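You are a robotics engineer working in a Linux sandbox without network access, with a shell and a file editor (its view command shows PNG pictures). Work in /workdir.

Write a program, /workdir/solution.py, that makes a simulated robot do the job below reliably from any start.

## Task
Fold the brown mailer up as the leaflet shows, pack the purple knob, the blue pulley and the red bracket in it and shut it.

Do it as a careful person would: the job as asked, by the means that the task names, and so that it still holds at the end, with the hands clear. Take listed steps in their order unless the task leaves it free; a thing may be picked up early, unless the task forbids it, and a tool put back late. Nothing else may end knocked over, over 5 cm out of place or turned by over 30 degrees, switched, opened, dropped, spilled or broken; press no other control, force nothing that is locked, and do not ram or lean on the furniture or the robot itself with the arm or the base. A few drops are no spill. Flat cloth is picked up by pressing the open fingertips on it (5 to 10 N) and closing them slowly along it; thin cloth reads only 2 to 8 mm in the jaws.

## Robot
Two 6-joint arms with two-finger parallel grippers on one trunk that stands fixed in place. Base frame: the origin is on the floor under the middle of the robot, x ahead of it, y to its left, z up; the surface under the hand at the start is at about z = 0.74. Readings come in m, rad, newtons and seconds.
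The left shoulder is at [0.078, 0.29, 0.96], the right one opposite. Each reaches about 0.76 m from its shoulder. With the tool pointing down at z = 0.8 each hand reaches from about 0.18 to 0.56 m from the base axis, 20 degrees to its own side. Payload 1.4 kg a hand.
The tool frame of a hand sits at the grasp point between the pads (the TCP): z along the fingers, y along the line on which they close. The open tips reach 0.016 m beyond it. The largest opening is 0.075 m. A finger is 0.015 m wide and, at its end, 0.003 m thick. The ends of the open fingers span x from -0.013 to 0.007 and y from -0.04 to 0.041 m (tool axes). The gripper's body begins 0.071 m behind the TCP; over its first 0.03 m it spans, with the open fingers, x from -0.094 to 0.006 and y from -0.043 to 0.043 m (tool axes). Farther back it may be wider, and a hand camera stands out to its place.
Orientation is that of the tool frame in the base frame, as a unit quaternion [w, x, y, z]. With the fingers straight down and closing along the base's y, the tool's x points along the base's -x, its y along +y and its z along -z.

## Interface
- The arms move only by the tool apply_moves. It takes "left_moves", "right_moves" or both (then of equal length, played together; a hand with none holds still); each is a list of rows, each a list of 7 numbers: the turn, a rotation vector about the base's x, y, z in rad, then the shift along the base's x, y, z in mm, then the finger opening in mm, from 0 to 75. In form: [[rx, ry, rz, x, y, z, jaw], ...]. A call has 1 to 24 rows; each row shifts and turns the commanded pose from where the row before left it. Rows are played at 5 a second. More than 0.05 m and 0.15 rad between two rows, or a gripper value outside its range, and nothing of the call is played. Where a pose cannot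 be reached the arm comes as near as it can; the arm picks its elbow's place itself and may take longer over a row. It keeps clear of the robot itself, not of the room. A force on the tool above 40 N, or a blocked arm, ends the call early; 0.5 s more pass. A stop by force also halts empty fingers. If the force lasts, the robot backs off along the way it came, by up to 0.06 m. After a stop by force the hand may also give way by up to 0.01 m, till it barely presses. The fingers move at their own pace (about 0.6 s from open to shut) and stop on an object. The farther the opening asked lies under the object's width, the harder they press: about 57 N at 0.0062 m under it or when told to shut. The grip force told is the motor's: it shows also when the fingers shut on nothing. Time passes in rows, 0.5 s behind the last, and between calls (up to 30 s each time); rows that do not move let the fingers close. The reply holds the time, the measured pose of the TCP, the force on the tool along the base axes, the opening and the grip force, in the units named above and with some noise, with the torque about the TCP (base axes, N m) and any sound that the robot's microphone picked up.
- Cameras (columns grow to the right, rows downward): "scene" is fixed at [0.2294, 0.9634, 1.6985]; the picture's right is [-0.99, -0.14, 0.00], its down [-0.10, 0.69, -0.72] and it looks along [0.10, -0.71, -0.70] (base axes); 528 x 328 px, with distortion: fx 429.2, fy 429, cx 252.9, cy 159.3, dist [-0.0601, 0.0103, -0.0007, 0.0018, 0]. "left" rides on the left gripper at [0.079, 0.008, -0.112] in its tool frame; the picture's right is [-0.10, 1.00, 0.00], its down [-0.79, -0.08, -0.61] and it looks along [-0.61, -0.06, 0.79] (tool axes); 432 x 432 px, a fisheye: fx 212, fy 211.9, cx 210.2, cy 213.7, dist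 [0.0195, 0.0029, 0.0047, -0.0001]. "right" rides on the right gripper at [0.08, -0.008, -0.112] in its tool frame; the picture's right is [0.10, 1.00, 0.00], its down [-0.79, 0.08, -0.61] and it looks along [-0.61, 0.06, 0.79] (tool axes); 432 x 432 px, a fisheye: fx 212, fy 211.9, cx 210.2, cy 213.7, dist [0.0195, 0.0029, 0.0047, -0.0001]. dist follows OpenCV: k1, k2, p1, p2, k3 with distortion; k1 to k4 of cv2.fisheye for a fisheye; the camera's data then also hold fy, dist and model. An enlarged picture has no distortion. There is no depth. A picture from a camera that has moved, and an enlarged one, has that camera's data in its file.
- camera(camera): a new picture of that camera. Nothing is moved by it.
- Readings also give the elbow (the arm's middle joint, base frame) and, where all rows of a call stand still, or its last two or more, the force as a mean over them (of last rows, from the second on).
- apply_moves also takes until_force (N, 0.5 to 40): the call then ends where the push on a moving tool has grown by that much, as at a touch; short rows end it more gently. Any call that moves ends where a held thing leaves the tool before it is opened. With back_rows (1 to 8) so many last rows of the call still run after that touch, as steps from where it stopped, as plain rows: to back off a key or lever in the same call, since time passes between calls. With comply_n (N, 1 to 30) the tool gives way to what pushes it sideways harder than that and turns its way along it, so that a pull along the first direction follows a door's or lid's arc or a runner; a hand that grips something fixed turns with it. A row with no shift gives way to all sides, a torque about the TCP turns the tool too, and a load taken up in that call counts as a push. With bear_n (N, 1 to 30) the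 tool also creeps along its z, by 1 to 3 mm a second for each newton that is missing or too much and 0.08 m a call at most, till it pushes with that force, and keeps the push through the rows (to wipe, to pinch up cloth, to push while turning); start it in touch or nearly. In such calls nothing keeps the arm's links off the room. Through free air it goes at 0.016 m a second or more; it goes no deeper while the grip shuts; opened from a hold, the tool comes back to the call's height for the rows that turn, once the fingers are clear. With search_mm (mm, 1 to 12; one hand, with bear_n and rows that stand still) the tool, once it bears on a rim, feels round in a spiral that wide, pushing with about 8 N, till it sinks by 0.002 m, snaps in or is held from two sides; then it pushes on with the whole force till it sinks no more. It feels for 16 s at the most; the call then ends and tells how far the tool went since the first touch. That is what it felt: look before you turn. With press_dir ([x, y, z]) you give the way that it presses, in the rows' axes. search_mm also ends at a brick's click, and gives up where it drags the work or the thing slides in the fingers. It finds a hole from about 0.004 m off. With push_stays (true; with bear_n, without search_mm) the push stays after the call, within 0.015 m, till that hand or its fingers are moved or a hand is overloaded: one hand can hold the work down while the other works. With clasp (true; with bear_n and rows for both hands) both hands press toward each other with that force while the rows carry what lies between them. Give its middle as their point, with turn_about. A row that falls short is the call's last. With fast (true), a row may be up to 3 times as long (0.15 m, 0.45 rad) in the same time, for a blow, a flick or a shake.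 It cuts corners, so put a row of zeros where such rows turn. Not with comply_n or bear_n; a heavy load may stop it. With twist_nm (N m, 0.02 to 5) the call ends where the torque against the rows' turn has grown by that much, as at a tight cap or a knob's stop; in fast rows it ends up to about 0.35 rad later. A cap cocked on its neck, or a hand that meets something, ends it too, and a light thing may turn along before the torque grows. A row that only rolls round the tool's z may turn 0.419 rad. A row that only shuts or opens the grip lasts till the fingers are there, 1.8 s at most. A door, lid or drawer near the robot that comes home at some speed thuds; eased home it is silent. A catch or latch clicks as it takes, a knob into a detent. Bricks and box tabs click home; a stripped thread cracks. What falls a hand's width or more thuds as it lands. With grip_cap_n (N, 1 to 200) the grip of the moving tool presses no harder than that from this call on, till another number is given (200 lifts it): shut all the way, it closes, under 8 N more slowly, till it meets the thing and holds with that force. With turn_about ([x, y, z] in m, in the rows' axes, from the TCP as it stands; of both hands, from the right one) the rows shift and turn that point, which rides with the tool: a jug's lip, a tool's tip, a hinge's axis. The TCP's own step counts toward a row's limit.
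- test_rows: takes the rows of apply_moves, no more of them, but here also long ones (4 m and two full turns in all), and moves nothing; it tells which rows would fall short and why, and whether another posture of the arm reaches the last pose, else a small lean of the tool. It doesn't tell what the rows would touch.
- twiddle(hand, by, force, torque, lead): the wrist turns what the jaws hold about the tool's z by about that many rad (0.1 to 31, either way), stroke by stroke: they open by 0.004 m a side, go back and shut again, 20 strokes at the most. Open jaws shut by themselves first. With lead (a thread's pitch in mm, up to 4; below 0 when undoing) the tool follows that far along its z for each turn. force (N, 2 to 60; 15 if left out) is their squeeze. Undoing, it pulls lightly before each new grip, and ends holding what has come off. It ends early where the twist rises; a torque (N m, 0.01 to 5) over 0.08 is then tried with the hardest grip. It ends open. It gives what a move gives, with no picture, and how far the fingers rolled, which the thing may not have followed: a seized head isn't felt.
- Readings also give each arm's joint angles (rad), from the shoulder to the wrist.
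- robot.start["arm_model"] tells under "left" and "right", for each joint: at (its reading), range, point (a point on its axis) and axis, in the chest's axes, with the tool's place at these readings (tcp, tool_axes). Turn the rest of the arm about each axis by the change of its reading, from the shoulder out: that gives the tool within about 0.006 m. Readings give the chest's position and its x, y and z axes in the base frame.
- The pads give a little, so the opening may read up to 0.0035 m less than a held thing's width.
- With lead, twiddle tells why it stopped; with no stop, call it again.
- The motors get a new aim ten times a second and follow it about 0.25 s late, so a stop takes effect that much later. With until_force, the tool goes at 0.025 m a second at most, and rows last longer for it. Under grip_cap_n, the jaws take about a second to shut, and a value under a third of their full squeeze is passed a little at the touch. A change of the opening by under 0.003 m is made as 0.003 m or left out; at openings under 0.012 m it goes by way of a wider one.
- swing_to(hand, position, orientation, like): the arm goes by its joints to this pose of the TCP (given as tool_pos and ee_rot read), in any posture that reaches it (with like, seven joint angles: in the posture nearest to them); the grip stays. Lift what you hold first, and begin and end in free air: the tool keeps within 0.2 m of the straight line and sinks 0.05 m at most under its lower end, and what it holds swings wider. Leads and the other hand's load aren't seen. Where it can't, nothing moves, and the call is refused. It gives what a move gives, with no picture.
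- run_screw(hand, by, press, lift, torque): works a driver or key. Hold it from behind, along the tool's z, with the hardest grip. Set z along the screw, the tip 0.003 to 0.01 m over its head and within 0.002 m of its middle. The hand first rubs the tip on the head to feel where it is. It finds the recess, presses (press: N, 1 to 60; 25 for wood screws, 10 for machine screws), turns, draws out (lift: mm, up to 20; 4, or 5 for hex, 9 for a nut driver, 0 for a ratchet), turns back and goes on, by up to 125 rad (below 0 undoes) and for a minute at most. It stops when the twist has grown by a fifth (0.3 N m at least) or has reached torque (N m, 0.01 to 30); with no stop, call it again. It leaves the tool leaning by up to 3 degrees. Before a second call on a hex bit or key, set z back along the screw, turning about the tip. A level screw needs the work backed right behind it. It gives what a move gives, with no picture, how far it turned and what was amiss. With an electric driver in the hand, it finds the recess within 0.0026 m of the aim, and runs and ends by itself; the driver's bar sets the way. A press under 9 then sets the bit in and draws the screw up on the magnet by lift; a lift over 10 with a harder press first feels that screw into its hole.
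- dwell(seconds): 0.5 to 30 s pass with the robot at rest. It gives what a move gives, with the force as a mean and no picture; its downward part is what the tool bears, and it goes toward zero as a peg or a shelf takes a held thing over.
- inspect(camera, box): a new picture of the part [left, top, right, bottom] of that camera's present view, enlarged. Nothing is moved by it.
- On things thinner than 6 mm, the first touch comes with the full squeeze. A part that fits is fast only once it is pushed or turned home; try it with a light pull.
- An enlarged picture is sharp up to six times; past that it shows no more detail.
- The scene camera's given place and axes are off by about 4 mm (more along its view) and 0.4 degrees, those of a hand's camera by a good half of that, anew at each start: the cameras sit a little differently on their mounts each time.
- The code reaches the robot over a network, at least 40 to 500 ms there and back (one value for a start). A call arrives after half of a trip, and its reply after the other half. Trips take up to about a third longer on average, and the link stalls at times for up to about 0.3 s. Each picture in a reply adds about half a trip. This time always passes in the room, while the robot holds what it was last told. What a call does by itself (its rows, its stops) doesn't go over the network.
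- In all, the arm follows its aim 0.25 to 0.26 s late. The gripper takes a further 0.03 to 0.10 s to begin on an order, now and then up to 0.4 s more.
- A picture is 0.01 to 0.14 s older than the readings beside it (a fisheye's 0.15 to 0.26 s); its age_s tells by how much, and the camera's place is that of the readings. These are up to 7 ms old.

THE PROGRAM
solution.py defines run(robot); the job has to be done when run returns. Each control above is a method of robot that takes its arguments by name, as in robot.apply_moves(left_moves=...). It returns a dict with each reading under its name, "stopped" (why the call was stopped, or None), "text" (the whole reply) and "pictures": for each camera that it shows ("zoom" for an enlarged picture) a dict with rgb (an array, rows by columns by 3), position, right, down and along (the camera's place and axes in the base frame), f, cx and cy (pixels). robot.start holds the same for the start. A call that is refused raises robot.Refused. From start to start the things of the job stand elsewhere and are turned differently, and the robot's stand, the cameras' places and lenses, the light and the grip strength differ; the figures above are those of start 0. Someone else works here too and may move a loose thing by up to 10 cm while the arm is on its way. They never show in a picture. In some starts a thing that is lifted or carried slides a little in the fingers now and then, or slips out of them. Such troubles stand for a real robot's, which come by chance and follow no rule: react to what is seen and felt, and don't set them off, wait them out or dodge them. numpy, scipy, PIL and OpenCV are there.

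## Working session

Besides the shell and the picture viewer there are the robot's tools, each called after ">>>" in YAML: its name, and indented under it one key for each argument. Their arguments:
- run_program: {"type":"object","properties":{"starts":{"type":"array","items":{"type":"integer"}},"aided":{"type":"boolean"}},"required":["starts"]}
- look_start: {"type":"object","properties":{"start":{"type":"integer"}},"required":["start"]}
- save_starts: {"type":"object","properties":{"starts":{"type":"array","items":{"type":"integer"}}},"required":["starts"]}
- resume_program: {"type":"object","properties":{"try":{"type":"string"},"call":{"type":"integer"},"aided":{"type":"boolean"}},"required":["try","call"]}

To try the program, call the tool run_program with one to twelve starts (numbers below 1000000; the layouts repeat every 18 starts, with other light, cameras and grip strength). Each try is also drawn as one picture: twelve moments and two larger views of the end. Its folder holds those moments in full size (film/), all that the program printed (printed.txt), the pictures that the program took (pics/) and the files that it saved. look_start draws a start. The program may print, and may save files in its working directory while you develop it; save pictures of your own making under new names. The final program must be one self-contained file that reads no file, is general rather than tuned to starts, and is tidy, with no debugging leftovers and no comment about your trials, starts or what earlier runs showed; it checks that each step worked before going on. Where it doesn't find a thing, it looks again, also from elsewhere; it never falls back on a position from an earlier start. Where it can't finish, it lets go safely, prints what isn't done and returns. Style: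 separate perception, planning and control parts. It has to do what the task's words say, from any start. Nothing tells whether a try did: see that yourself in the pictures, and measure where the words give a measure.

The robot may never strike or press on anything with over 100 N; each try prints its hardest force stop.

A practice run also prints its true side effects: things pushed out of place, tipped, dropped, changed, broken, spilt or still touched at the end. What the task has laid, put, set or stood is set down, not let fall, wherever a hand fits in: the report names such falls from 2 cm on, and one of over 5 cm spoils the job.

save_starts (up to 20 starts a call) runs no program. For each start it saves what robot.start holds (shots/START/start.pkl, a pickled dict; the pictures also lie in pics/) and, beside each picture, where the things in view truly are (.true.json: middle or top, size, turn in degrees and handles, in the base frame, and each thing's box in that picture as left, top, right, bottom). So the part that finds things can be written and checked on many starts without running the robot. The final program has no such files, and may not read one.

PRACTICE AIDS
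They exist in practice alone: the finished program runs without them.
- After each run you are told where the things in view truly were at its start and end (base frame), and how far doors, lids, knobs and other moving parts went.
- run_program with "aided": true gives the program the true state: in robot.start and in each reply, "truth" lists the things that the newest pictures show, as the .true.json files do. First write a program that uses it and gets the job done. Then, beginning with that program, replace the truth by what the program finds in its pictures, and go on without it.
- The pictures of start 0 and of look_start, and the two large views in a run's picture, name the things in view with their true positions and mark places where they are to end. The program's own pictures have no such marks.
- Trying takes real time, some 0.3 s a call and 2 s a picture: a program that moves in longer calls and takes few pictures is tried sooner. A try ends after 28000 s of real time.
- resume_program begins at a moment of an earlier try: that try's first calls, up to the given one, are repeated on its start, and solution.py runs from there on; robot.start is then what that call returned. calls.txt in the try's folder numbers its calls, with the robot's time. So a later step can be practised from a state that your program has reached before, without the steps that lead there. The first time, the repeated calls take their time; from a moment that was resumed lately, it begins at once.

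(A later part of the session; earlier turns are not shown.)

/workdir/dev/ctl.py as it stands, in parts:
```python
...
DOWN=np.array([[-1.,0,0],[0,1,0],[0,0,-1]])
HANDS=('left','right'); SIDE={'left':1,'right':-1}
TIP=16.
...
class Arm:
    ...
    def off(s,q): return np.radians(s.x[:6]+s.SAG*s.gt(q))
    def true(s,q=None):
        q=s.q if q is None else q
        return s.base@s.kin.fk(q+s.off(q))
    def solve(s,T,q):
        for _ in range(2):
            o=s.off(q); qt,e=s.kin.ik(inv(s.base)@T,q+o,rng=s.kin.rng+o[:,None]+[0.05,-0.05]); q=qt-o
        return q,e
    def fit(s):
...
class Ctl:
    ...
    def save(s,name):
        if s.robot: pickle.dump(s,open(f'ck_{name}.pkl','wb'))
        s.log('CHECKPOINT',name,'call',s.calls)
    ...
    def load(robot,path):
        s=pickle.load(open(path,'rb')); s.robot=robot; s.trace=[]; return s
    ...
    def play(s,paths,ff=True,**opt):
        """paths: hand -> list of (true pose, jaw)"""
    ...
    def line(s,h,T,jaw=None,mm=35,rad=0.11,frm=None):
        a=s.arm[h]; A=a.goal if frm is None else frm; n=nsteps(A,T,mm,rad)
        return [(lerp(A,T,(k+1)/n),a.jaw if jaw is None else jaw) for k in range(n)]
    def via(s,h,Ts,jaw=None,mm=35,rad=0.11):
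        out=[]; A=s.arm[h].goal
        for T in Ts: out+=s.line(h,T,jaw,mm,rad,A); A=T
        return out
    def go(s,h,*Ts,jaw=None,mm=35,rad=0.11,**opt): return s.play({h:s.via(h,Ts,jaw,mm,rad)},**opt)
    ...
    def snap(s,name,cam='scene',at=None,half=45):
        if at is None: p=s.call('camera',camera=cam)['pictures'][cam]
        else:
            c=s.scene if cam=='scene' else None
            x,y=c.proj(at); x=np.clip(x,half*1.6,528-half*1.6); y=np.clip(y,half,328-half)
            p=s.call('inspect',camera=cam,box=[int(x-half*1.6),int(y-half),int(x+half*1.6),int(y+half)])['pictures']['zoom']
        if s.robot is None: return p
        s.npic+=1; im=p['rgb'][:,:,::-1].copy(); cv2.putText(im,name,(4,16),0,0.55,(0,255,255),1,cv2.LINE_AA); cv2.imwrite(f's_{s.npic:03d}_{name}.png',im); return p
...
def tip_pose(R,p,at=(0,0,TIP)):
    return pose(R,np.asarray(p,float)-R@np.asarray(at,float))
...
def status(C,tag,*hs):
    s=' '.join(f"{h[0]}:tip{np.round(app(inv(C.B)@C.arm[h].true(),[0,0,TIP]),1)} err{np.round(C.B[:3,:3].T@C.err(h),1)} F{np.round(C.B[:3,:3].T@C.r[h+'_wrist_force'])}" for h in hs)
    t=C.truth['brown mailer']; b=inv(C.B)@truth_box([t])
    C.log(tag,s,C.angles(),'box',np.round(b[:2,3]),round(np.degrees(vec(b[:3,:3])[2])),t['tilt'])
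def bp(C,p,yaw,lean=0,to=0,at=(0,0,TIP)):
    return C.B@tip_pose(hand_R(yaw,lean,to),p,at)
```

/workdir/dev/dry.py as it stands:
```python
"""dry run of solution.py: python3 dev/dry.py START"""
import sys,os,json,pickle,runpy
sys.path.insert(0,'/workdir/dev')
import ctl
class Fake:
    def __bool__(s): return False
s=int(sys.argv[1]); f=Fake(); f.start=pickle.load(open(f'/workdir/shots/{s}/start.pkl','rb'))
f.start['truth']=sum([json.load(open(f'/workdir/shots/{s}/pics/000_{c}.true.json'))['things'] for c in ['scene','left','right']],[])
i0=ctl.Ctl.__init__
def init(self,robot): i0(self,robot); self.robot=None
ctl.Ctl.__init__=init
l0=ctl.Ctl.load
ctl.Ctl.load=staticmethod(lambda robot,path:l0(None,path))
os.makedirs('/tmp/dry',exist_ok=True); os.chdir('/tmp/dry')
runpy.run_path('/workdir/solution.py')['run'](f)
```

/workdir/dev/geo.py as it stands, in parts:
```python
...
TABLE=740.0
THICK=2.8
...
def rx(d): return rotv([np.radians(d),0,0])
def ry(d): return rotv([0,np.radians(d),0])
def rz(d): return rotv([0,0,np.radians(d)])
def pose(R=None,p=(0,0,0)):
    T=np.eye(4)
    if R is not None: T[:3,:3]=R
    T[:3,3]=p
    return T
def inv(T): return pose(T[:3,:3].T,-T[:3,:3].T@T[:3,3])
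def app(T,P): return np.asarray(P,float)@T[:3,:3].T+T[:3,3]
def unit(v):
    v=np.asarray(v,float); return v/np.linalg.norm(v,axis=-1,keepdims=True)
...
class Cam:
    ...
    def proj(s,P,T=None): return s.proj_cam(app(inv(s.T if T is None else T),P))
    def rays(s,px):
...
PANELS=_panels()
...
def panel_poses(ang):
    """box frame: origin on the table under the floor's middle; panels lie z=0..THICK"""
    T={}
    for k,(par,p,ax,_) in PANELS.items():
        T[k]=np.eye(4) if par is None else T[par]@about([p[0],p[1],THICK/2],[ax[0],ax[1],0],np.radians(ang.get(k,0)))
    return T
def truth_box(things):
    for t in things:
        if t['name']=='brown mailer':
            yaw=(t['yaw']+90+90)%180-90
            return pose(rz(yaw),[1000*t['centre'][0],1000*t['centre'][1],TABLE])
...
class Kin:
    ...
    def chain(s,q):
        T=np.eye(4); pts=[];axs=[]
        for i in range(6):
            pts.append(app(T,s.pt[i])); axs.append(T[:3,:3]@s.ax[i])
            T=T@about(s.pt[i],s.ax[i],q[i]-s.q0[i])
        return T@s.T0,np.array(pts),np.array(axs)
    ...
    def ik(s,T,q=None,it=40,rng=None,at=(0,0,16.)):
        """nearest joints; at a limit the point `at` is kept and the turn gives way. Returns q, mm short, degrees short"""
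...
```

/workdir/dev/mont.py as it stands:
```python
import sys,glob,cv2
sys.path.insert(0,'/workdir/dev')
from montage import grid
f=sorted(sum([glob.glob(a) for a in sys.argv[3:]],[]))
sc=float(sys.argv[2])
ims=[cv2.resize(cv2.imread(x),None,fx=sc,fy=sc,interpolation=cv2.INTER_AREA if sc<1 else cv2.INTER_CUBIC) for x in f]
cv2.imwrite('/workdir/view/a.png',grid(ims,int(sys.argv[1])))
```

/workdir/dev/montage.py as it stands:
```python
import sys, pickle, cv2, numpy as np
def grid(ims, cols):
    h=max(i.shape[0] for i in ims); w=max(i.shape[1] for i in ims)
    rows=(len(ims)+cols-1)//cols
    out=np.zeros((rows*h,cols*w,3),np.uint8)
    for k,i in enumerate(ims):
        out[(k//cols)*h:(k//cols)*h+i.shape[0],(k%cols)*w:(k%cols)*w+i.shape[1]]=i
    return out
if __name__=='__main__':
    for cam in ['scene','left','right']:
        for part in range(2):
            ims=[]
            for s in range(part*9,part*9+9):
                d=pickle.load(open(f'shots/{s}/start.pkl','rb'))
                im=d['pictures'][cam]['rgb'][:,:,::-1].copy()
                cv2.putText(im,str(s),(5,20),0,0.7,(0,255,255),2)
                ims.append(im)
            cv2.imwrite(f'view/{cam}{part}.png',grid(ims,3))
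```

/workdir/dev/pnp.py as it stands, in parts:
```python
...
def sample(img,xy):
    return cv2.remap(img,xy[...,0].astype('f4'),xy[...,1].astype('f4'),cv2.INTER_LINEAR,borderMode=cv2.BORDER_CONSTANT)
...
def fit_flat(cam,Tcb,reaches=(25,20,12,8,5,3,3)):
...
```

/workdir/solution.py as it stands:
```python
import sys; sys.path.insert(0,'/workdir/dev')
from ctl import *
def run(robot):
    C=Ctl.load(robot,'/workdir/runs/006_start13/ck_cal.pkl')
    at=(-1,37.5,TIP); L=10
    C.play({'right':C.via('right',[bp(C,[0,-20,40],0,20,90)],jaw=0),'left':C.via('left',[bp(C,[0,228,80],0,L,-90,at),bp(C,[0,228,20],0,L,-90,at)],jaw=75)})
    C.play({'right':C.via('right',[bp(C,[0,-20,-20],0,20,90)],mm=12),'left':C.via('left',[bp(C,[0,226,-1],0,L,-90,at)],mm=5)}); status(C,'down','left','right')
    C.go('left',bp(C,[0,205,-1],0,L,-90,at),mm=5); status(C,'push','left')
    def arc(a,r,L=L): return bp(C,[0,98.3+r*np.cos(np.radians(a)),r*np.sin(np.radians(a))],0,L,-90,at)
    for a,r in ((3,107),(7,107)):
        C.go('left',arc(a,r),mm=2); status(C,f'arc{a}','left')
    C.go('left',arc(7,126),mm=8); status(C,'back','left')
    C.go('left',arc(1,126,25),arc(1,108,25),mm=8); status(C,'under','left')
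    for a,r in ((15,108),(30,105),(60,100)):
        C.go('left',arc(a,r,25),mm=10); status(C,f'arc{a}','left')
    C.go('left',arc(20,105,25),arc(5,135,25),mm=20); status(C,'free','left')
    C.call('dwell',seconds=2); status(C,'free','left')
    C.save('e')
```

>>> resume_program:
  try: "006_start13"
  call: 17
  aided: true

```text
start 13: the program ran to its end; ended at 45 s after 12 calls; force stops 0; side effects: mailer is still touched; picture: runs/008_start13/film.png
truly, at the start (base frame, m): brown mailer middle [0.369, -0.002, 0.741], turned -97.0 degrees; purple knob middle [0.638, 0.151, 0.75], turned -125.0 degrees; brown mailer inside top [0.373, -0.003, 0.743], turned -97.0 degrees; blue pulley middle [0.572, -0.274, 0.75], turned 41.0 degrees; red bracket middle [0.464, -0.272, 0.75], turned 70.0 degrees; brown mailer left front ear middle [0.296, 0.13, 0.741], turned to -0.0 degrees (shut 90.0, open 0.0); brown mailer front wall middle [0.28, 0.009, 0.741], turned to 0.0 degrees (shut 90.0, open 0.0); bearing plate middle [0.37, -0.47, 0.744], turned -90.0 degrees; brown mailer left outer wall middle [0.385, 0.124, 0.741], turned to 0.0 degrees (shut 90.0, open 0.0); brown mailer left wall top middle [0.389, 0.157, 0.741], turned to 0.0 degrees (shut 90.0, open 0.0); brown mailer left inner wall middle [0.393, 0.188, 0.741], turned to 0.0 degrees (shut 90.0, open 0.0); spacer tube middle [0.456, -0.502, 0.763], turned -90.0 degrees; spacer tube middle [0.456, -0.45, 0.763], turned -90.0 degrees; brown mailer left back ear middle [0.473, 0.108, 0.741], turned to 0.0 degrees (shut 90.0, open 0.0); brown mailer right front ear middle [0.266, -0.113, 0.741], turned to -0.0 degrees (shut 90.0, open 0.0); brown mailer back wall middle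 [0.459, -0.013, 0.741], turned to -0.0 degrees (shut 90.0, open 0.0)
truly, at the end (base frame, m): brown mailer middle [0.37, 0.001, 0.741], turned -97.0 degrees; purple knob middle [0.638, 0.151, 0.75], turned -125.0 degrees; brown mailer inside top [0.374, 0.001, 0.743], turned -97.0 degrees; blue pulley middle [0.572, -0.274, 0.75], turned 41.0 degrees; red bracket middle [0.464, -0.272, 0.75], turned 70.0 degrees; brown mailer left inner wall middle [0.393, 0.186, 0.769], turned to 2.7 degrees (shut 90.0, open 0.0); brown mailer left wall top middle [0.39, 0.159, 0.753], turned to 18.1 degrees (shut 90.0, open 0.0); brown mailer left outer wall middle [0.386, 0.127, 0.746], turned to 9.7 degrees (shut 90.0, open 0.0); brown mailer front wall middle [0.281, 0.012, 0.742], turned to 0.0 degrees (shut 90.0, open 0.0); brown mailer back wall middle [0.46, -0.01, 0.741], turned to 0.0 degrees (shut 90.0, open 0.0); brown mailer right outer wall middle [0.355, -0.125, 0.742], turned to 0.0 degrees (shut 90.0, open 0.0); brown mailer left front ear middle [0.297, 0.134, 0.742], turned to 0.0 degrees (shut 90.0, open 0.0); brown mailer left back ear middle [0.474, 0.112, 0.742], turned to 0.0 degrees (shut 90.0, open 0.0); brown mailer right front ear middle [0.267, -0.109, 0.742], turned to 0.0 degrees (shut 90.0, open 0.0); brown mailer right back ear middle [0.444, -0.131, 0.742], turned to 0.0 degrees (shut 90.0, open 0.0); brown mailer right wall top middle [0.351, -0.157, 0.742], turned to -0.0 degrees (shut 90.0, open 0.0)
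truly, parts that move: brown mailer left front ear turns from 90 (shut) to 0 (open) degrees: -0 at the start, -0 to -0 on the way, 0 at the end; brown mailer front wall turns from 90 (shut) to 0 (open) degrees: 0 at the start, 0 to 0 on the way, 0 at the end; brown mailer left outer wall turns from 90 (shut) to 0 (open) degrees: 0 at the start, 0 to 27.5 on the way, 9.7 at the end; brown mailer left wall top turns from 90 (shut) to 0 (open) degrees: 0 at the start, 0 to 40.9 on the way, 18.1 at the end; brown mailer left inner wall turns from 90 (shut) to 0 (open) degrees: 0 at the start, 0 to 14.8 on the way, 2.7 at the end; brown mailer left back ear turns from 90 (shut) to 0 (open) degrees: 0 at the start, 0 to 0 on the way, 0 at the end; brown mailer right front ear turns from 90 (shut) to 0 (open) degrees: -0 at the start, -0 to -0 on the way, 0 at the end; brown mailer back wall turns from 90 (shut) to 0 (open) degrees: -0 at the start, -0 to -0 on the way, 0 at the end
```

```bash
cd /workdir; R=$(ls -d runs/* | tail -1); cat $R/log.txt
```

```text
[19 t=27 w=37:26] down l:tip[ -5.8 189.8   8.6] err[-4.8  0.7  3.1] F[-2.  2.  4.] r:tip[ -1.4 -17.8   2.9] err[-1.4  2.2 22.9] F[-4. -7. 15.] {} box [1. 3.] 0 0
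[20 t=29 w=37:31] push l:tip[ -2.3 182.5   6.9] err[-1.3 14.5  1.4] F[-5.  4.  4.] {} box [1. 3.] 0 0
[21 t=31 w=37:36] arc3 l:tip[ -1.5 182.8  10.4] err[-0.5 14.6 -1.7] F[ 2.  4. -2.] {'outerL': 1.1} box [1. 3.] 0 0
[22 t=32 w=37:40] arc7 l:tip[ -2.1 182.5  17.2] err[-1.1 14.9 -2.3] F[ 1.  3. -2.] {'outerL': 3.1, 'topL': 1.4, 'innerL': 1.1} box [1. 3.] 0 0
[23 t=34 w=37:43] back l:tip[ -5.8 188.6  21.3] err[-4.8  2.2 -0.6] F[ 3. -0. -1.] {'topL': 1.2, 'innerL': 1.3} box [1. 3.] 0 0
[24 t=36 w=37:47] under l:tip[ -1.3 185.   18.1] err[-0.3 12.7  0.4] F[0. 6. 2.] {'topL': 1.1, 'innerL': 1.1} box [1. 3.] 0 0
[25 t=37 w=37:51] arc15 l:tip[ -1.5 182.6  40. ] err[-0.5 14.  -3.8] F[-0.  4. -3.] {'outerL': 7.1, 'topL': 4.6, 'innerL': 4.1} box [1. 3.] 0 0
[26 t=38 w=37:54] arc30 l:tip[ -1.1 170.8  65.9] err[-0.1 15.6 -2.4] F[-0.  5. -0.] {'outerL': 12.4, 'topL': 13.6, 'innerL': 12.7} box [1. 3.] 0 0
[27 t=40 w=38:00] arc60 l:tip[ -0.4 126.2  99.6] err[ 0.6 11.9 -2.8] F[-1.  3. -1.] {'outerL': 27.5, 'topL': 40.9, 'innerL': 14.8} box [1. 3.] 0 0
[28 t=42 w=38:06] free l:tip[ -4.8 199.3  25.2] err[-3.8  0.5 -2.4] F[-1. -0.  1.] {'outerL': 9.7, 'topL': 18.1, 'innerL': 2.7} box [1. 3.] 0 0
[29 t=45 w=38:12] free l:tip[ -4.9 199.4  25.2] err[-3.9  0.6 -2.4] F[-1. -0.  0.] {'outerL': 9.7, 'topL': 18.1, 'innerL': 2.7} box [1. 3.] 0 0
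[29 t=45 w=38:12] CHECKPOINT e call 29
```

```bash
cd /workdir
cat > dev/body.py <<'EOF'
from geo import *
def _box(x,y,z,step=14):
    g=[np.linspace(a,b,max(2,int(np.ceil((b-a)/step))+1)) for a,b in (x,y,z)]
    P=np.stack(np.meshgrid(*g,indexing='ij'),-1); m=np.ones(P.shape[:3],bool); m[1:-1,1:-1,1:-1]=False
    return P[m]
def _tube(a,b,r,step=16):
    a,b=np.array(a,float),np.array(b,float); d=unit(b-a); e=unit(np.cross(d,[0.31,0.57,0.76])); f=np.cross(d,e)
    t=np.linspace(0,2*np.pi,max(6,int(2*np.pi*r/step)),endpoint=False); ring=r*(np.cos(t)[:,None]*e+np.sin(t)[:,None]*f)
    n=max(2,int(np.linalg.norm(b-a)/step)+2)
    return np.concatenate([(np.linspace(a,b,n)[:,None]+ring).reshape(-1,3),[a,b]])
def _finger():
    z=np.array([16,8,0,-10,-20,-30,-41,-47,-60.]); back=np.array([-7,-15,-23,-32,-42,-52,-70,-92,-92.]); th=np.array([2.5,4,5.5,9,13,18,22,24,24])
    return np.array([(x,y,zz) for zz,b,t in zip(z,back,th) for x in np.linspace(b,5,int((5-b)/10)+2) for y in (0,t)])
FINGER=_finger()
PALM=np.concatenate([_box((-96,8),(-45,45),(-96,-71)),_tube((-44,0,-96),(-44,0,-196),30),_box((-14,75),(-14,14),(-128,-116)),_box((66,98),(-24,24),(-138,-100))])
RAIL=_box((-92,6),(-46,36),(-71,-61),20)
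def hand_points(jaw):
    f=np.concatenate([FINGER,RAIL])+[0,jaw/2,0]
    return np.concatenate([f,f*[1,-1,1],PALM])
def arm_points(kin,q):
    T,p,a=kin.chain(q); W=app(T,[-44,0,-166]); d=unit(p[4]-W)
    return np.concatenate([_tube(W+20*d,W+85*d,31,22),_tube(p[3]-35*a[3],p[3]+35*a[3],33,22),_tube(p[3],W+45*d,25,22),_tube(p[2],p[3],33,30),_tube(p[2]-45*a[2],p[2]+45*a[2],40,30),_tube(p[1],p[2],35,30)])
EOF
cat > dev/ov.py <<'EOF'
from ctl import *
from body import *
from montage import grid
ims=[]
for s in (2,4,12,15):
    d=pickle.load(open(f'shots/{s}/start.pkl','rb')); c=Cam(d['pictures']['scene']); im=cv2.resize((255*(c.rgb[:,:,::-1]/255.)**0.6).astype('u1'),None,fx=1.5,fy=1.5,interpolation=cv2.INTER_CUBIC)
    for h in HANDS:
        a=Arm(d,h); cam=Cam(d['pictures'][h])
        import json
        B=truth_box(json.load(open(f'shots/{s}/pics/000_left.true.json'))['things']+json.load(open(f'shots/{s}/pics/000_scene.true.json'))['things'])
        Tcb,n,e=fit_flat(cam,inv(cam.T)@B); a.obs.append((a.q,B@inv(Tcb))); a.fit()
        P=np.concatenate([app(a.true(),hand_points(75)),app(a.base,arm_points(a.kin,a.q+a.off(a.q)))])
        for p in c.proj(P): cv2.circle(im,tuple(np.int32(p*1.5)),0,(0,255,255) if h=='left' else (255,255,0),1)
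    for z,col in ((893,(0,0,255)),(850,(255,0,255))):
        pts=np.concatenate([np.linspace(a,b,20) for a,b in (((130,-400,z),(130,400,z)),((130,400,z),(-100,400,z)),((-100,400,z),(-100,-400,z)),((-100,-400,z),(130,-400,z)))])
        cv2.polylines(im,[np.int32(c.proj(pts)*1.5)],False,col,1)
    ims.append(im)
cv2.imwrite('view/a.png',grid(ims,2))
EOF
python3 dev/ov.py
```

```text
(no output)
```

View /workdir/view/a.png

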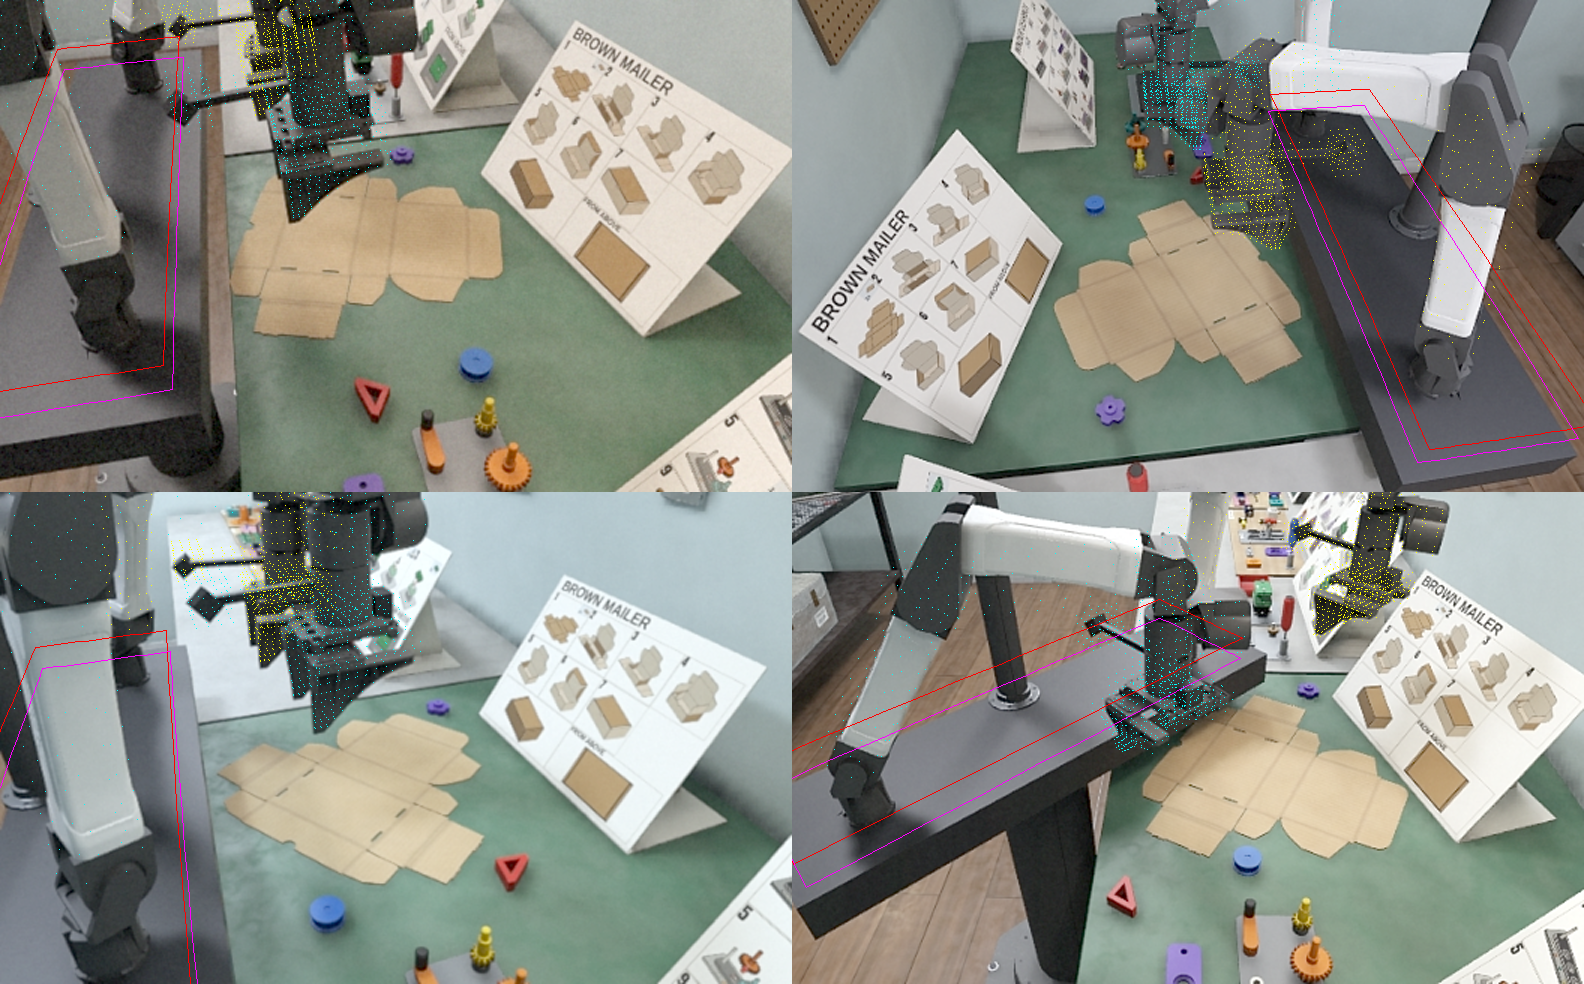

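```bash
cd /workdir; cat > dev/tri.py <<'EOF'
from ctl import *
from montage import grid
import json
def tri(obs):
    A=np.zeros((3,3));b=np.zeros(3)
    for s,px in obs:
        c=Cam(pickle.load(open(f'shots/{s}/start.pkl','rb'))['pictures']['scene']); d=c.T[:3,:3]@c.rays(px); M=np.eye(3)-np.outer(d,d); A+=M; b+=M@c.T[:3,3]
    return np.linalg.solve(A,b)
print('FR top',tri([(15,(6,276)),(2,(142,272))]),'FL top',tri([(15,(315,105)),(12,(124,102.7)),(0,(314,284))]),'FR bot',tri([(15,(11,294)),(2,(144,303))]))
ims=[];S=0.4
for s in range(18):
    d=pickle.load(open(f'shots/{s}/start.pkl','rb'))
    Y,X=np.meshgrid(np.arange(650,-600,-1/S),np.arange(900,30,-1/S)); P=np.stack([X,Y,0*X+741],-1)
    out=np.zeros(X.shape+(3,),'f4')
    for cam in ('scene','right','left'):
        c=Cam(d['pictures'][cam]); T=c.T
        if cam!='scene':
            B=truth_box(json.load(open(f'shots/{s}/pics/000_left.true.json'))['things']+json.load(open(f'shots/{s}/pics/000_scene.true.json'))['things'])
            T=B@inv(fit_flat(c,inv(c.T)@B)[0])
        im=sample(c.rgb.astype('f4'),c.proj(P,T)); m=(out.max(-1)<50)&(im.max(-1)>out.max(-1)); out[m]=im[m]
    im=out.astype('u1')[:,:,::-1].copy()
    for x in range(100,900,100): cv2.line(im,(0,int((900-x)*S)),(500,int((900-x)*S)),(200,200,200) if x!=400 else (0,255,255),1)
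    for y in range(-600,650,100): cv2.line(im,(int((650-y)*S),0),(int((650-y)*S),400),(200,200,200) if y else (0,255,255),1)
    cv2.putText(im,str(s),(5,20),0,0.7,(0,255,255),2); ims.append(im)
cv2.imwrite('view/a.png',cv2.resize(grid(ims,4),None,fx=.85,fy=.85,interpolation=cv2.INTER_AREA))
EOF
python3 dev/tri.py
```

```text
FR top [ 165.906 -421.123  849.958] FL top [156.069 455.749 842.79 ] FR bot [ 154.507 -433.513  787.113]
```

View /workdir/view/a.png

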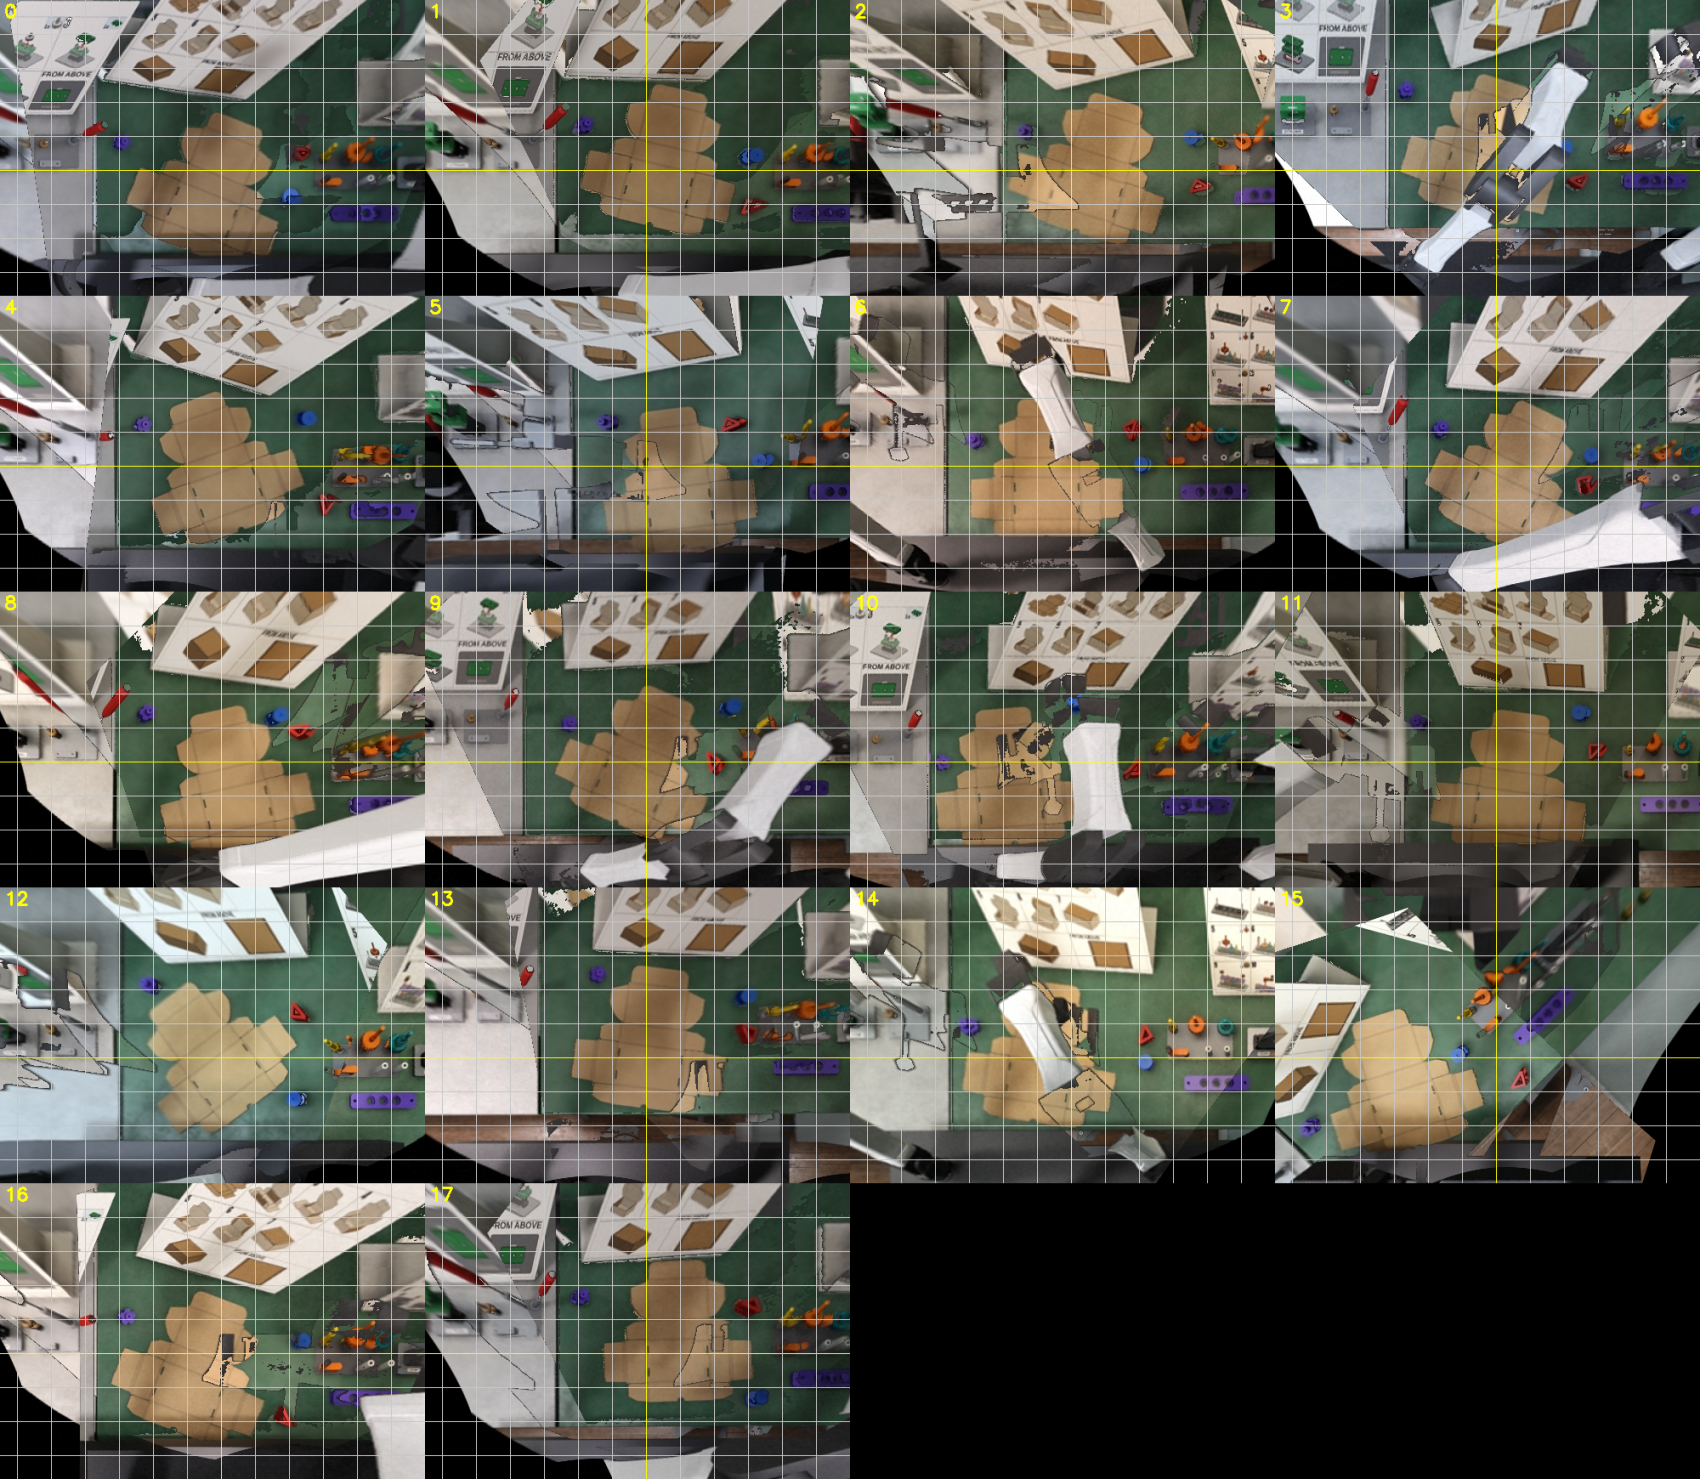

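```bash
cd /workdir
cat >> dev/ctl.py <<'EOF'
from body import *
from scipy.spatial import cKDTree
def poly_dist(P,poly):
    a=poly; d=np.roll(poly,-1,0)-a; w=P[:,None,:2]-a; t=np.clip((w*d).sum(-1)/(d*d).sum(-1),0,1)
    e=np.linalg.norm(w-t[...,None]*d,axis=-1).min(1)
    cross=((w[...,1]<0)!=(w[...,1]<d[:,1]))&(w[...,0]<d[:,0]*w[...,1]/np.where(d[:,1]==0,1e-9,d[:,1]))
    e[cross.sum(1)%2==1]=0
    return np.hypot(e,np.maximum(np.abs(P[:,2]-THICK/2)-THICK/2,0))
def cloud(C,h,T,jaw):
    a=C.arm[h]; q,e=a.solve(T,a.kin.ik(T,np.radians([30,30,90,50,90,0]))[0]); T=a.true(q); H=hand_points(jaw)
    return np.concatenate([app(T,H),app(a.base,arm_points(a.kin,q+a.off(q)))]),np.r_[H[:,2],np.full(len(arm_points(a.kin,q)),-300)],q,e
def check(C,tag,ang,**hs):
    out=[tag]; cl={}
    PT=panel_poses(ang)
    for h,(T,jaw) in hs.items():
        P,z,q,e=cloud(C,h,T,jaw); cl[h]=P; far=z<-15
        d={k:poly_dist(app(inv(C.B@PT[k]),P[far]),v[3]).min() for k,v in PANELS.items()}
        pl=np.hypot(np.maximum(P[:,0]-160,0),np.maximum(P[:,2]-850,0)).min()
        out.append(f"{h[0]} q{np.round(np.degrees(q)).astype(int).tolist()} e{e[1]:.0f} tbl{P[far,2].min()-TABLE:.0f} plat{pl:.0f} "+' '.join(f'{k}:{v:.0f}' for k,v in d.items() if v<15))
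    if len(cl)==2: out.append(f"hh{cKDTree(cl['left']).query(cl['right'])[0].min():.0f}")
    print(' | '.join(out))
def render(C,ang,views=((200,30),(270,20),(180,89)),size=420,**hs):
    PT=panel_poses(ang); ims=[]
    for az,el in views:
        V=np.array([[0,1,0],[0,0,-1],[-1,0,0]])@ry(el)@rz(-az); im=np.full((size,size,3),255,np.uint8); sc=size/620; items=[]
        pr=lambda P:(P-[40,0,90])@V.T*sc+[size/2,size/2,0]
        for k,v in PANELS.items():
            Q=pr(app(PT[k],np.c_[v[3],np.full(len(v[3]),THICK/2)])); cv2.fillPoly(im,[np.int32(Q[:,:2])],(170,205,230)); items.append(Q)
        for Q in items: cv2.polylines(im,[np.int32(Q[:,:2])],True,(30,60,110),1)
        for h,(T,jaw) in hs.items():
            for p in pr(app(inv(C.B),cloud(C,h,T,jaw)[0])): cv2.circle(im,(int(p[0]),int(p[1])),0,(0,0,200) if h=='left' else (200,0,0),1)
        ims.append(im)
    return np.hstack(ims)
EOF
cat > /tmp/t.py <<'EOF'
import sys; sys.path.insert(0,'/workdir/dev')
from ctl import *
C=Ctl.load(None,'/workdir/runs/006_start13/ck_cal.pkl')
at=(-1,37.5,TIP)
for yaw in (-90,):
  T=bp(C,[-120,25,0],yaw,10,0,(-1,-37.5,TIP)); print(app(inv(C.B)@T,[[0,37.5,16],[0,-37.5,16]]))
for hy,hl,ht in ((0,30,90),(90,30,90),(45,35,90),(90,35,110),(70,35,120)):
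    H=(bp(C,[40,-5,3],hy,hl,ht),0); print(hy,hl,ht)
    check(C,'pry',{},left=(bp(C,[-120,25,0],-90,10,0,(-1,-37.5,TIP)),75),right=H)
    check(C,'over',{'front':130},left=(bp(C,[-32,35,38],-90,10,0),0),right=H)
EOF
python3 /tmp/t.py
```

```text
[[ -46.139   26.      13.024]
 [-120.      26.      -0.   ]]
0 30 90Traceback (most recent call last):
  File "/tmp/t.py", line 9, in <module>
    check(C,'pry',{},left=(bp(C,[-120,25,0],-90,10,0,(-1,-37.5,TIP)),75),right=H)
    ~~~~~^^^^^^^^^^^^^^^^^^^^^^^^^^^^^^^^^^^^^^^^^^^^^^^^^^^^^^^^^^^^^^^^^^^^^^^^
  File "/workdir/dev/ctl.py", line 166, in check
    d={k:poly_dist(app(inv(C.B@PT[k]),P[far]),v[3]).min() for k,v in PANELS.items()}
                                      ~^^^^^
IndexError: boolean index did not match indexed array along axis 0; size of axis is 1050 but size of corresponding boolean axis is 1058
```

```bash
cd /workdir; python3 - <<'EOF'
s=open('dev/ctl.py').read()
s=s.replace("    return np.concatenate([app(T,H),app(a.base,arm_points(a.kin,q+a.off(q)))]),np.r_[H[:,2],np.full(len(arm_points(a.kin,q)),-300)],q,e","    A=app(a.base,arm_points(a.kin,q+a.off(q)))\n    return np.concatenate([app(T,H),A]),np.r_[H[:,2],np.full(len(A),-300)],q,e")
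open('dev/ctl.py','w').write(s)
EOF
python3 /tmp/t.py
```

```text
[[ -46.139   26.      13.024]
 [-120.      26.      -0.   ]]
0 30 90
pry | l q[60, 34, 115, 21, 98, -39] e0 tbl33 plat32  | r q[25, 52, 89, 28, 63, 39] e0 tbl28 plat84  | hh3
over | l q[53, 33, 106, 30, 97, -46] e0 tbl71 plat92  | r q[25, 52, 89, 28, 63, 39] e0 tbl28 plat84  | hh1
90 30 90
pry | l q[60, 34, 115, 21, 98, -39] e0 tbl33 plat32  | r q[32, 46, 95, 25, 65, -43] e0 tbl32 plat86  | hh19
over | l q[53, 33, 106, 30, 97, -46] e0 tbl71 plat92  | r q[32, 46, 95, 25, 65, -43] e0 tbl32 plat86  | hh2
45 35 90
pry | l q[60, 34, 115, 21, 98, -39] e0 tbl33 plat32  | r q[27, 49, 93, 23, 59, -2] e0 tbl25 plat85  | hh28
over | l q[53, 33, 106, 30, 97, -46] e0 tbl71 plat92  | r q[27, 49, 93, 23, 59, -2] e0 tbl25 plat85 fearR:14 | hh14
90 35 110
pry | l q[60, 34, 115, 21, 98, -39] e0 tbl33 plat32  | r q[28, 54, 82, 41, 54, -48] e0 tbl27 plat84  | hh37
over | l q[53, 33, 106, 30, 97, -46] e0 tbl71 plat92  | r q[28, 54, 82, 41, 54, -48] e0 tbl27 plat84  | hh16
70 35 120
pry | l q[60, 34, 115, 21, 98, -39] e0 tbl33 plat32  | r q[27, 63, 64, 57, 53, -32] e0 tbl25 plat83  | hh46
over | l q[53, 33, 106, 30, 97, -46] e0 tbl71 plat92  | r q[27, 63, 64, 57, 53, -32] e0 tbl25 plat83  | hh32
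```

```bash
cd /workdir; cat >> dev/ctl.py <<'EOF'
def HR(yaw,side=0,fore=0):
    """yaw: azimuth of the blade's back; fore: tip leans toward the blade's back; side: tip leans to its left (tool +y)"""
    return rz(yaw)@rx(side)@ry(-fore)@DOWN
def hp(C,p,yaw,side=0,fore=0,y=0,x=None):
    if x is None: x=4 if fore>3 else -7 if fore<-3 else -1.5
    return C.B@tip_pose(HR(yaw,side,fore),p,(x,y,TIP))
EOF
cat > solution.py <<'EOF'
import sys; sys.path.insert(0,'/workdir/dev')
from ctl import *
def run(robot):
    C=Ctl.load(robot,'/workdir/runs/006_start13/ck_cal.pkl')
    hold=lambda z:hp(C,[28,-50,z],90,0,30)
    J=50
    def pry(a,r,side=10): return hp(C,[-61.5-r*np.cos(np.radians(a)),30,r*np.sin(np.radians(a))],-90,side,20,-J/2)
    def push(a,r,side=15): return hp(C,[-61.5-r*np.cos(np.radians(a)),30,r*np.sin(np.radians(a))],-90,side,20,0)
    up=lambda T,z:pose(None,[0,0,z])@T
    if not robot:
        check(C,'pry',{},left=(pry(0,65),J),right=(hold(3),50)); check(C,'over',{'front':140},left=(push(135,45),0),right=(hold(3),50))
    C.play({'right':C.via('right',[hold(30)],jaw=50),'left':C.via('left',[up(pry(0,65),80),up(pry(0,65),15)],jaw=J)})
    C.play({'right':C.via('right',[hold(-20)],mm=12),'left':C.via('left',[up(pry(0,65),-1)],mm=5)}); status(C,'down','left','right')
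    C.go('left',up(pry(0,42),-1),mm=6); status(C,'push','left')
    for a in (10,25,45):
        C.go('left',pry(a,42),mm=3); status(C,f'arc{a}','left')
    C.go('left',pry(35,62),pry(10,70),mm=8); status(C,'free','left')
    C.go('left',push(5,72),jaw=0,mm=8);
    C.go('left',push(5,48),push(30,45),push(60,45),mm=8); status(C,'p60','left')
    last=60
    for a in (90,115,140):
        C.go('left',push(last,45),push((last+a)/2,45),push(a,45),mm=10); status(C,f'p{a}','left')
        C.go('left',push(a-25,45),push(a-50,45),mm=12); status(C,'free','left'); last=a-30
    C.snap('end',at=app(C.B,[-30,0,20]),half=60)
    C.save('e')
EOF
python3 dev/dry.py 13 | grep -i 'IK\|Error\|line\|hh'
```

```text
pry | l q[56, 22, 137, -4, 84, -44] e0 tbl31 plat25  | r q[29, 40, 106, 22, 64, -47] e0 tbl34 plat89  | hh27
over | l q[48, 23, 126, 2, 84, -52] e0 tbl61 plat97  | r q[29, 40, 106, 22, 64, -47] e0 tbl34 plat89 front:3 | hh3
```

>>> resume_program:
  try: "006_start13"
  call: 17
  aided: true

```text
start 13: the program ran to its end; ended at 53 s after 16 calls; force stops 0; side effects: mailer is still touched; picture: runs/009_start13/film.png
truly, at the start (base frame, m): brown mailer middle [0.369, -0.002, 0.741], turned -97.0 degrees; purple knob middle [0.638, 0.151, 0.75], turned -125.0 degrees; brown mailer inside top [0.373, -0.003, 0.743], turned -97.0 degrees; blue pulley middle [0.572, -0.274, 0.75], turned 41.0 degrees; red bracket middle [0.464, -0.272, 0.75], turned 70.0 degrees; brown mailer left front ear middle [0.296, 0.13, 0.741], turned to -0.0 degrees (shut 90.0, open 0.0); brown mailer front wall middle [0.28, 0.009, 0.741], turned to 0.0 degrees (shut 90.0, open 0.0); bearing plate middle [0.37, -0.47, 0.744], turned -90.0 degrees; brown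 mailer left outer wall middle [0.385, 0.124, 0.741], turned to 0.0 degrees (shut 90.0, open 0.0); brown mailer left wall top middle [0.389, 0.157, 0.741], turned to 0.0 degrees (shut 90.0, open 0.0); brown mailer left inner wall middle [0.393, 0.188, 0.741], turned to 0.0 degrees (shut 90.0, open 0.0); spacer tube middle [0.456, -0.502, 0.763], turned -90.0 degrees; spacer tube middle [0.456, -0.45, 0.763], turned -90.0 degrees; brown mailer left back ear middle [0.473, 0.108, 0.741], turned to 0.0 degrees (shut 90.0, open 0.0); brown mailer right front ear middle [0.266, -0.113, 0.741], turned to -0.0 degrees (shut 90.0, open 0.0); brown mailer back wall middle [0.459, -0.013, 0.741], turned to -0.0 degrees (shut 90.0, open 0.0)
truly, at the end (base frame, m): brown mailer middle [0.376, 0.003, 0.741], turned -98.0 degrees; purple knob middle [0.638, 0.151, 0.75], turned -125.0 degrees; brown mailer inside top [0.38, 0.003, 0.743], turned -98.0 degrees; blue pulley middle [0.572, -0.274, 0.75], turned 41.0 degrees; red bracket middle [0.464, -0.272, 0.75], turned 70.0 degrees; brown mailer front wall middle [0.287, 0.016, 0.742], turned to 0.0 degrees (shut 90.0, open 0.0); brown mailer right outer wall middle [0.358, -0.123, 0.742], turned to 0.0 degrees (shut 90.0, open 0.0); brown mailer back wall middle [0.466, -0.009, 0.742], turned to 0.0 degrees (shut 90.0, open 0.0); brown mailer right back ear middle [0.447, -0.13, 0.742], turned to 0.0 degrees (shut 90.0, open 0.0); brown mailer right wall top middle [0.353, -0.155, 0.742], turned to -0.0 degrees (shut 90.0, open 0.0); brown mailer left front ear middle [0.305, 0.137, 0.742], turned to 0.0 degrees (shut 90.0, open 0.0); brown mailer left outer wall middle [0.394, 0.13, 0.742], turned to 0.0 degrees (shut 90.0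, open 0.0); brown mailer right front ear middle [0.27, -0.105, 0.742], turned to 0.0 degrees (shut 90.0, open 0.0); brown mailer right inner wall middle [0.349, -0.186, 0.742], turned to -0.0 degrees (shut 90.0, open 0.0); brown mailer left wall top middle [0.399, 0.162, 0.742], turned to -0.0 degrees (shut 90.0, open 0.0); brown mailer right lid wing middle [0.54, -0.129, 0.742], turned to 0.0 degrees (shut 90.0, open 0.0)
truly, parts that move: brown mailer left front ear turns from 90 (shut) to 0 (open) degrees: -0 at the start, -0 to -0 on the way, 0 at the end; brown mailer front wall turns from 90 (shut) to 0 (open) degrees: 0 at the start, 0 to 0 on the way, 0 at the end; brown mailer left outer wall turns from 90 (shut) to 0 (open) degrees: 0 at the start, 0 to 0 on the way, 0 at the end; brown mailer left wall top turns from 90 (shut) to 0 (open) degrees: 0 at the start, 0 to 0 on the way, -0 at the end; brown mailer left inner wall turns from 90 (shut) to 0 (open) degrees: 0 at the start, 0 to 0 on the way, 0 at the end; brown mailer left back ear turns from 90 (shut) to 0 (open) degrees: 0 at the start, 0 to 0 on the way, 0 at the end; brown mailer right front ear turns from 90 (shut) to 0 (open) degrees: -0 at the start, -0 to -0 on the way, 0 at the end; brown mailer back wall turns from 90 (shut) to 0 (open) degrees: -0 at the start, -0 to -0 on the way, 0 at the end
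```

```bash
cd /workdir; R=$(ls -d runs/* | tail -1); cat $R/log.txt
```

```text
[19 t=30 w=44:03] down l:tip[-104.4   29.6    9.5] err[-2.3  3.4  4.8] F[-2.  3. 11.] r:tip[ 28.5 -44.3   5.9] err[ 0.5  2.2 23.9] F[-3. -5. 16.] {} box [3. 3.] 0 0
[20 t=31 w=44:07] push l:tip[-101.3   31.9    6.7] err[-22.2   5.7   2. ] F[-6.  2. 13.] {} box [3. 3.] 0 0
[21 t=32 w=44:12] arc10 l:tip[-88.9  30.5  11.3] err[-10.5   4.2  -1.7] F[-3.  0. -2.] {} box [3. 4.] -1 0
[22 t=34 w=44:16] arc25 l:tip[-74.7  24.6  24.9] err[ 0.5 -1.6  1.5] F[-1. -1. -2.] {} box [5. 6.] -1 0
[23 t=36 w=44:21] arc45 l:tip[-66.2  25.3  37.5] err[ 0.6 -0.9  2.1] F[ 0. -1. -2.] {} box [5. 6.] -1 0
[24 t=38 w=44:26] free l:tip[-108.6   30.1   14.2] err[-2.6  3.9 -3.7] F[1. 1. 1.] {} box [5. 6.] -1 0
[25 t=39 w=44:29] !! {'left hand out of reach, approached as far as the arm can': "row 2 (row 2: the arm would meet the robot's body; short by 0.004 m and 0.017 rad)"}
[26 t=42 w=44:35] p60 l:tip[-66.   24.   48.3] err[18.3 -2.3  8. ] F[-1. -0. -1.] {} box [5. 6.] -1 0
[27 t=43 w=44:39] p90 l:tip[-44.5  25.4  53.6] err[17.4 -0.9  7.3] F[-3.  1.  0.] {} box [5. 6.] -1 0
[28 t=45 w=44:43] free l:tip[-81.2  30.5  32.5] err[15.1  4.3  2.2] F[ 1. -0.  1.] {} box [5. 6.] -1 0
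[29 t=47 w=44:49] p115 l:tip[-24.3  25.5  50.4] err[18.5 -0.8  8.3] F[-3.  1.  0.] {} box [5. 6.] -1 0
[30 t=49 w=44:53] free l:tip[-64.   28.6  48.4] err[16.8  2.4  6.3] F[ 3. -2. -0.] {} box [5. 6.] -1 0
[31 t=51 w=45:00] p140 l:tip[-21.5  23.4  42.2] err[ 5.9 -2.9 11.9] F[-10.   4.   6.] {} box [6. 6.] -1 0
[32 t=53 w=45:04] free l:tip[-46.   28.8  51.9] err[15.9  2.5  5.6] F[ 3. -1. -2.] {} box [6. 6.] -1 0
[33 t=53 w=45:05] CHECKPOINT e call 33
```

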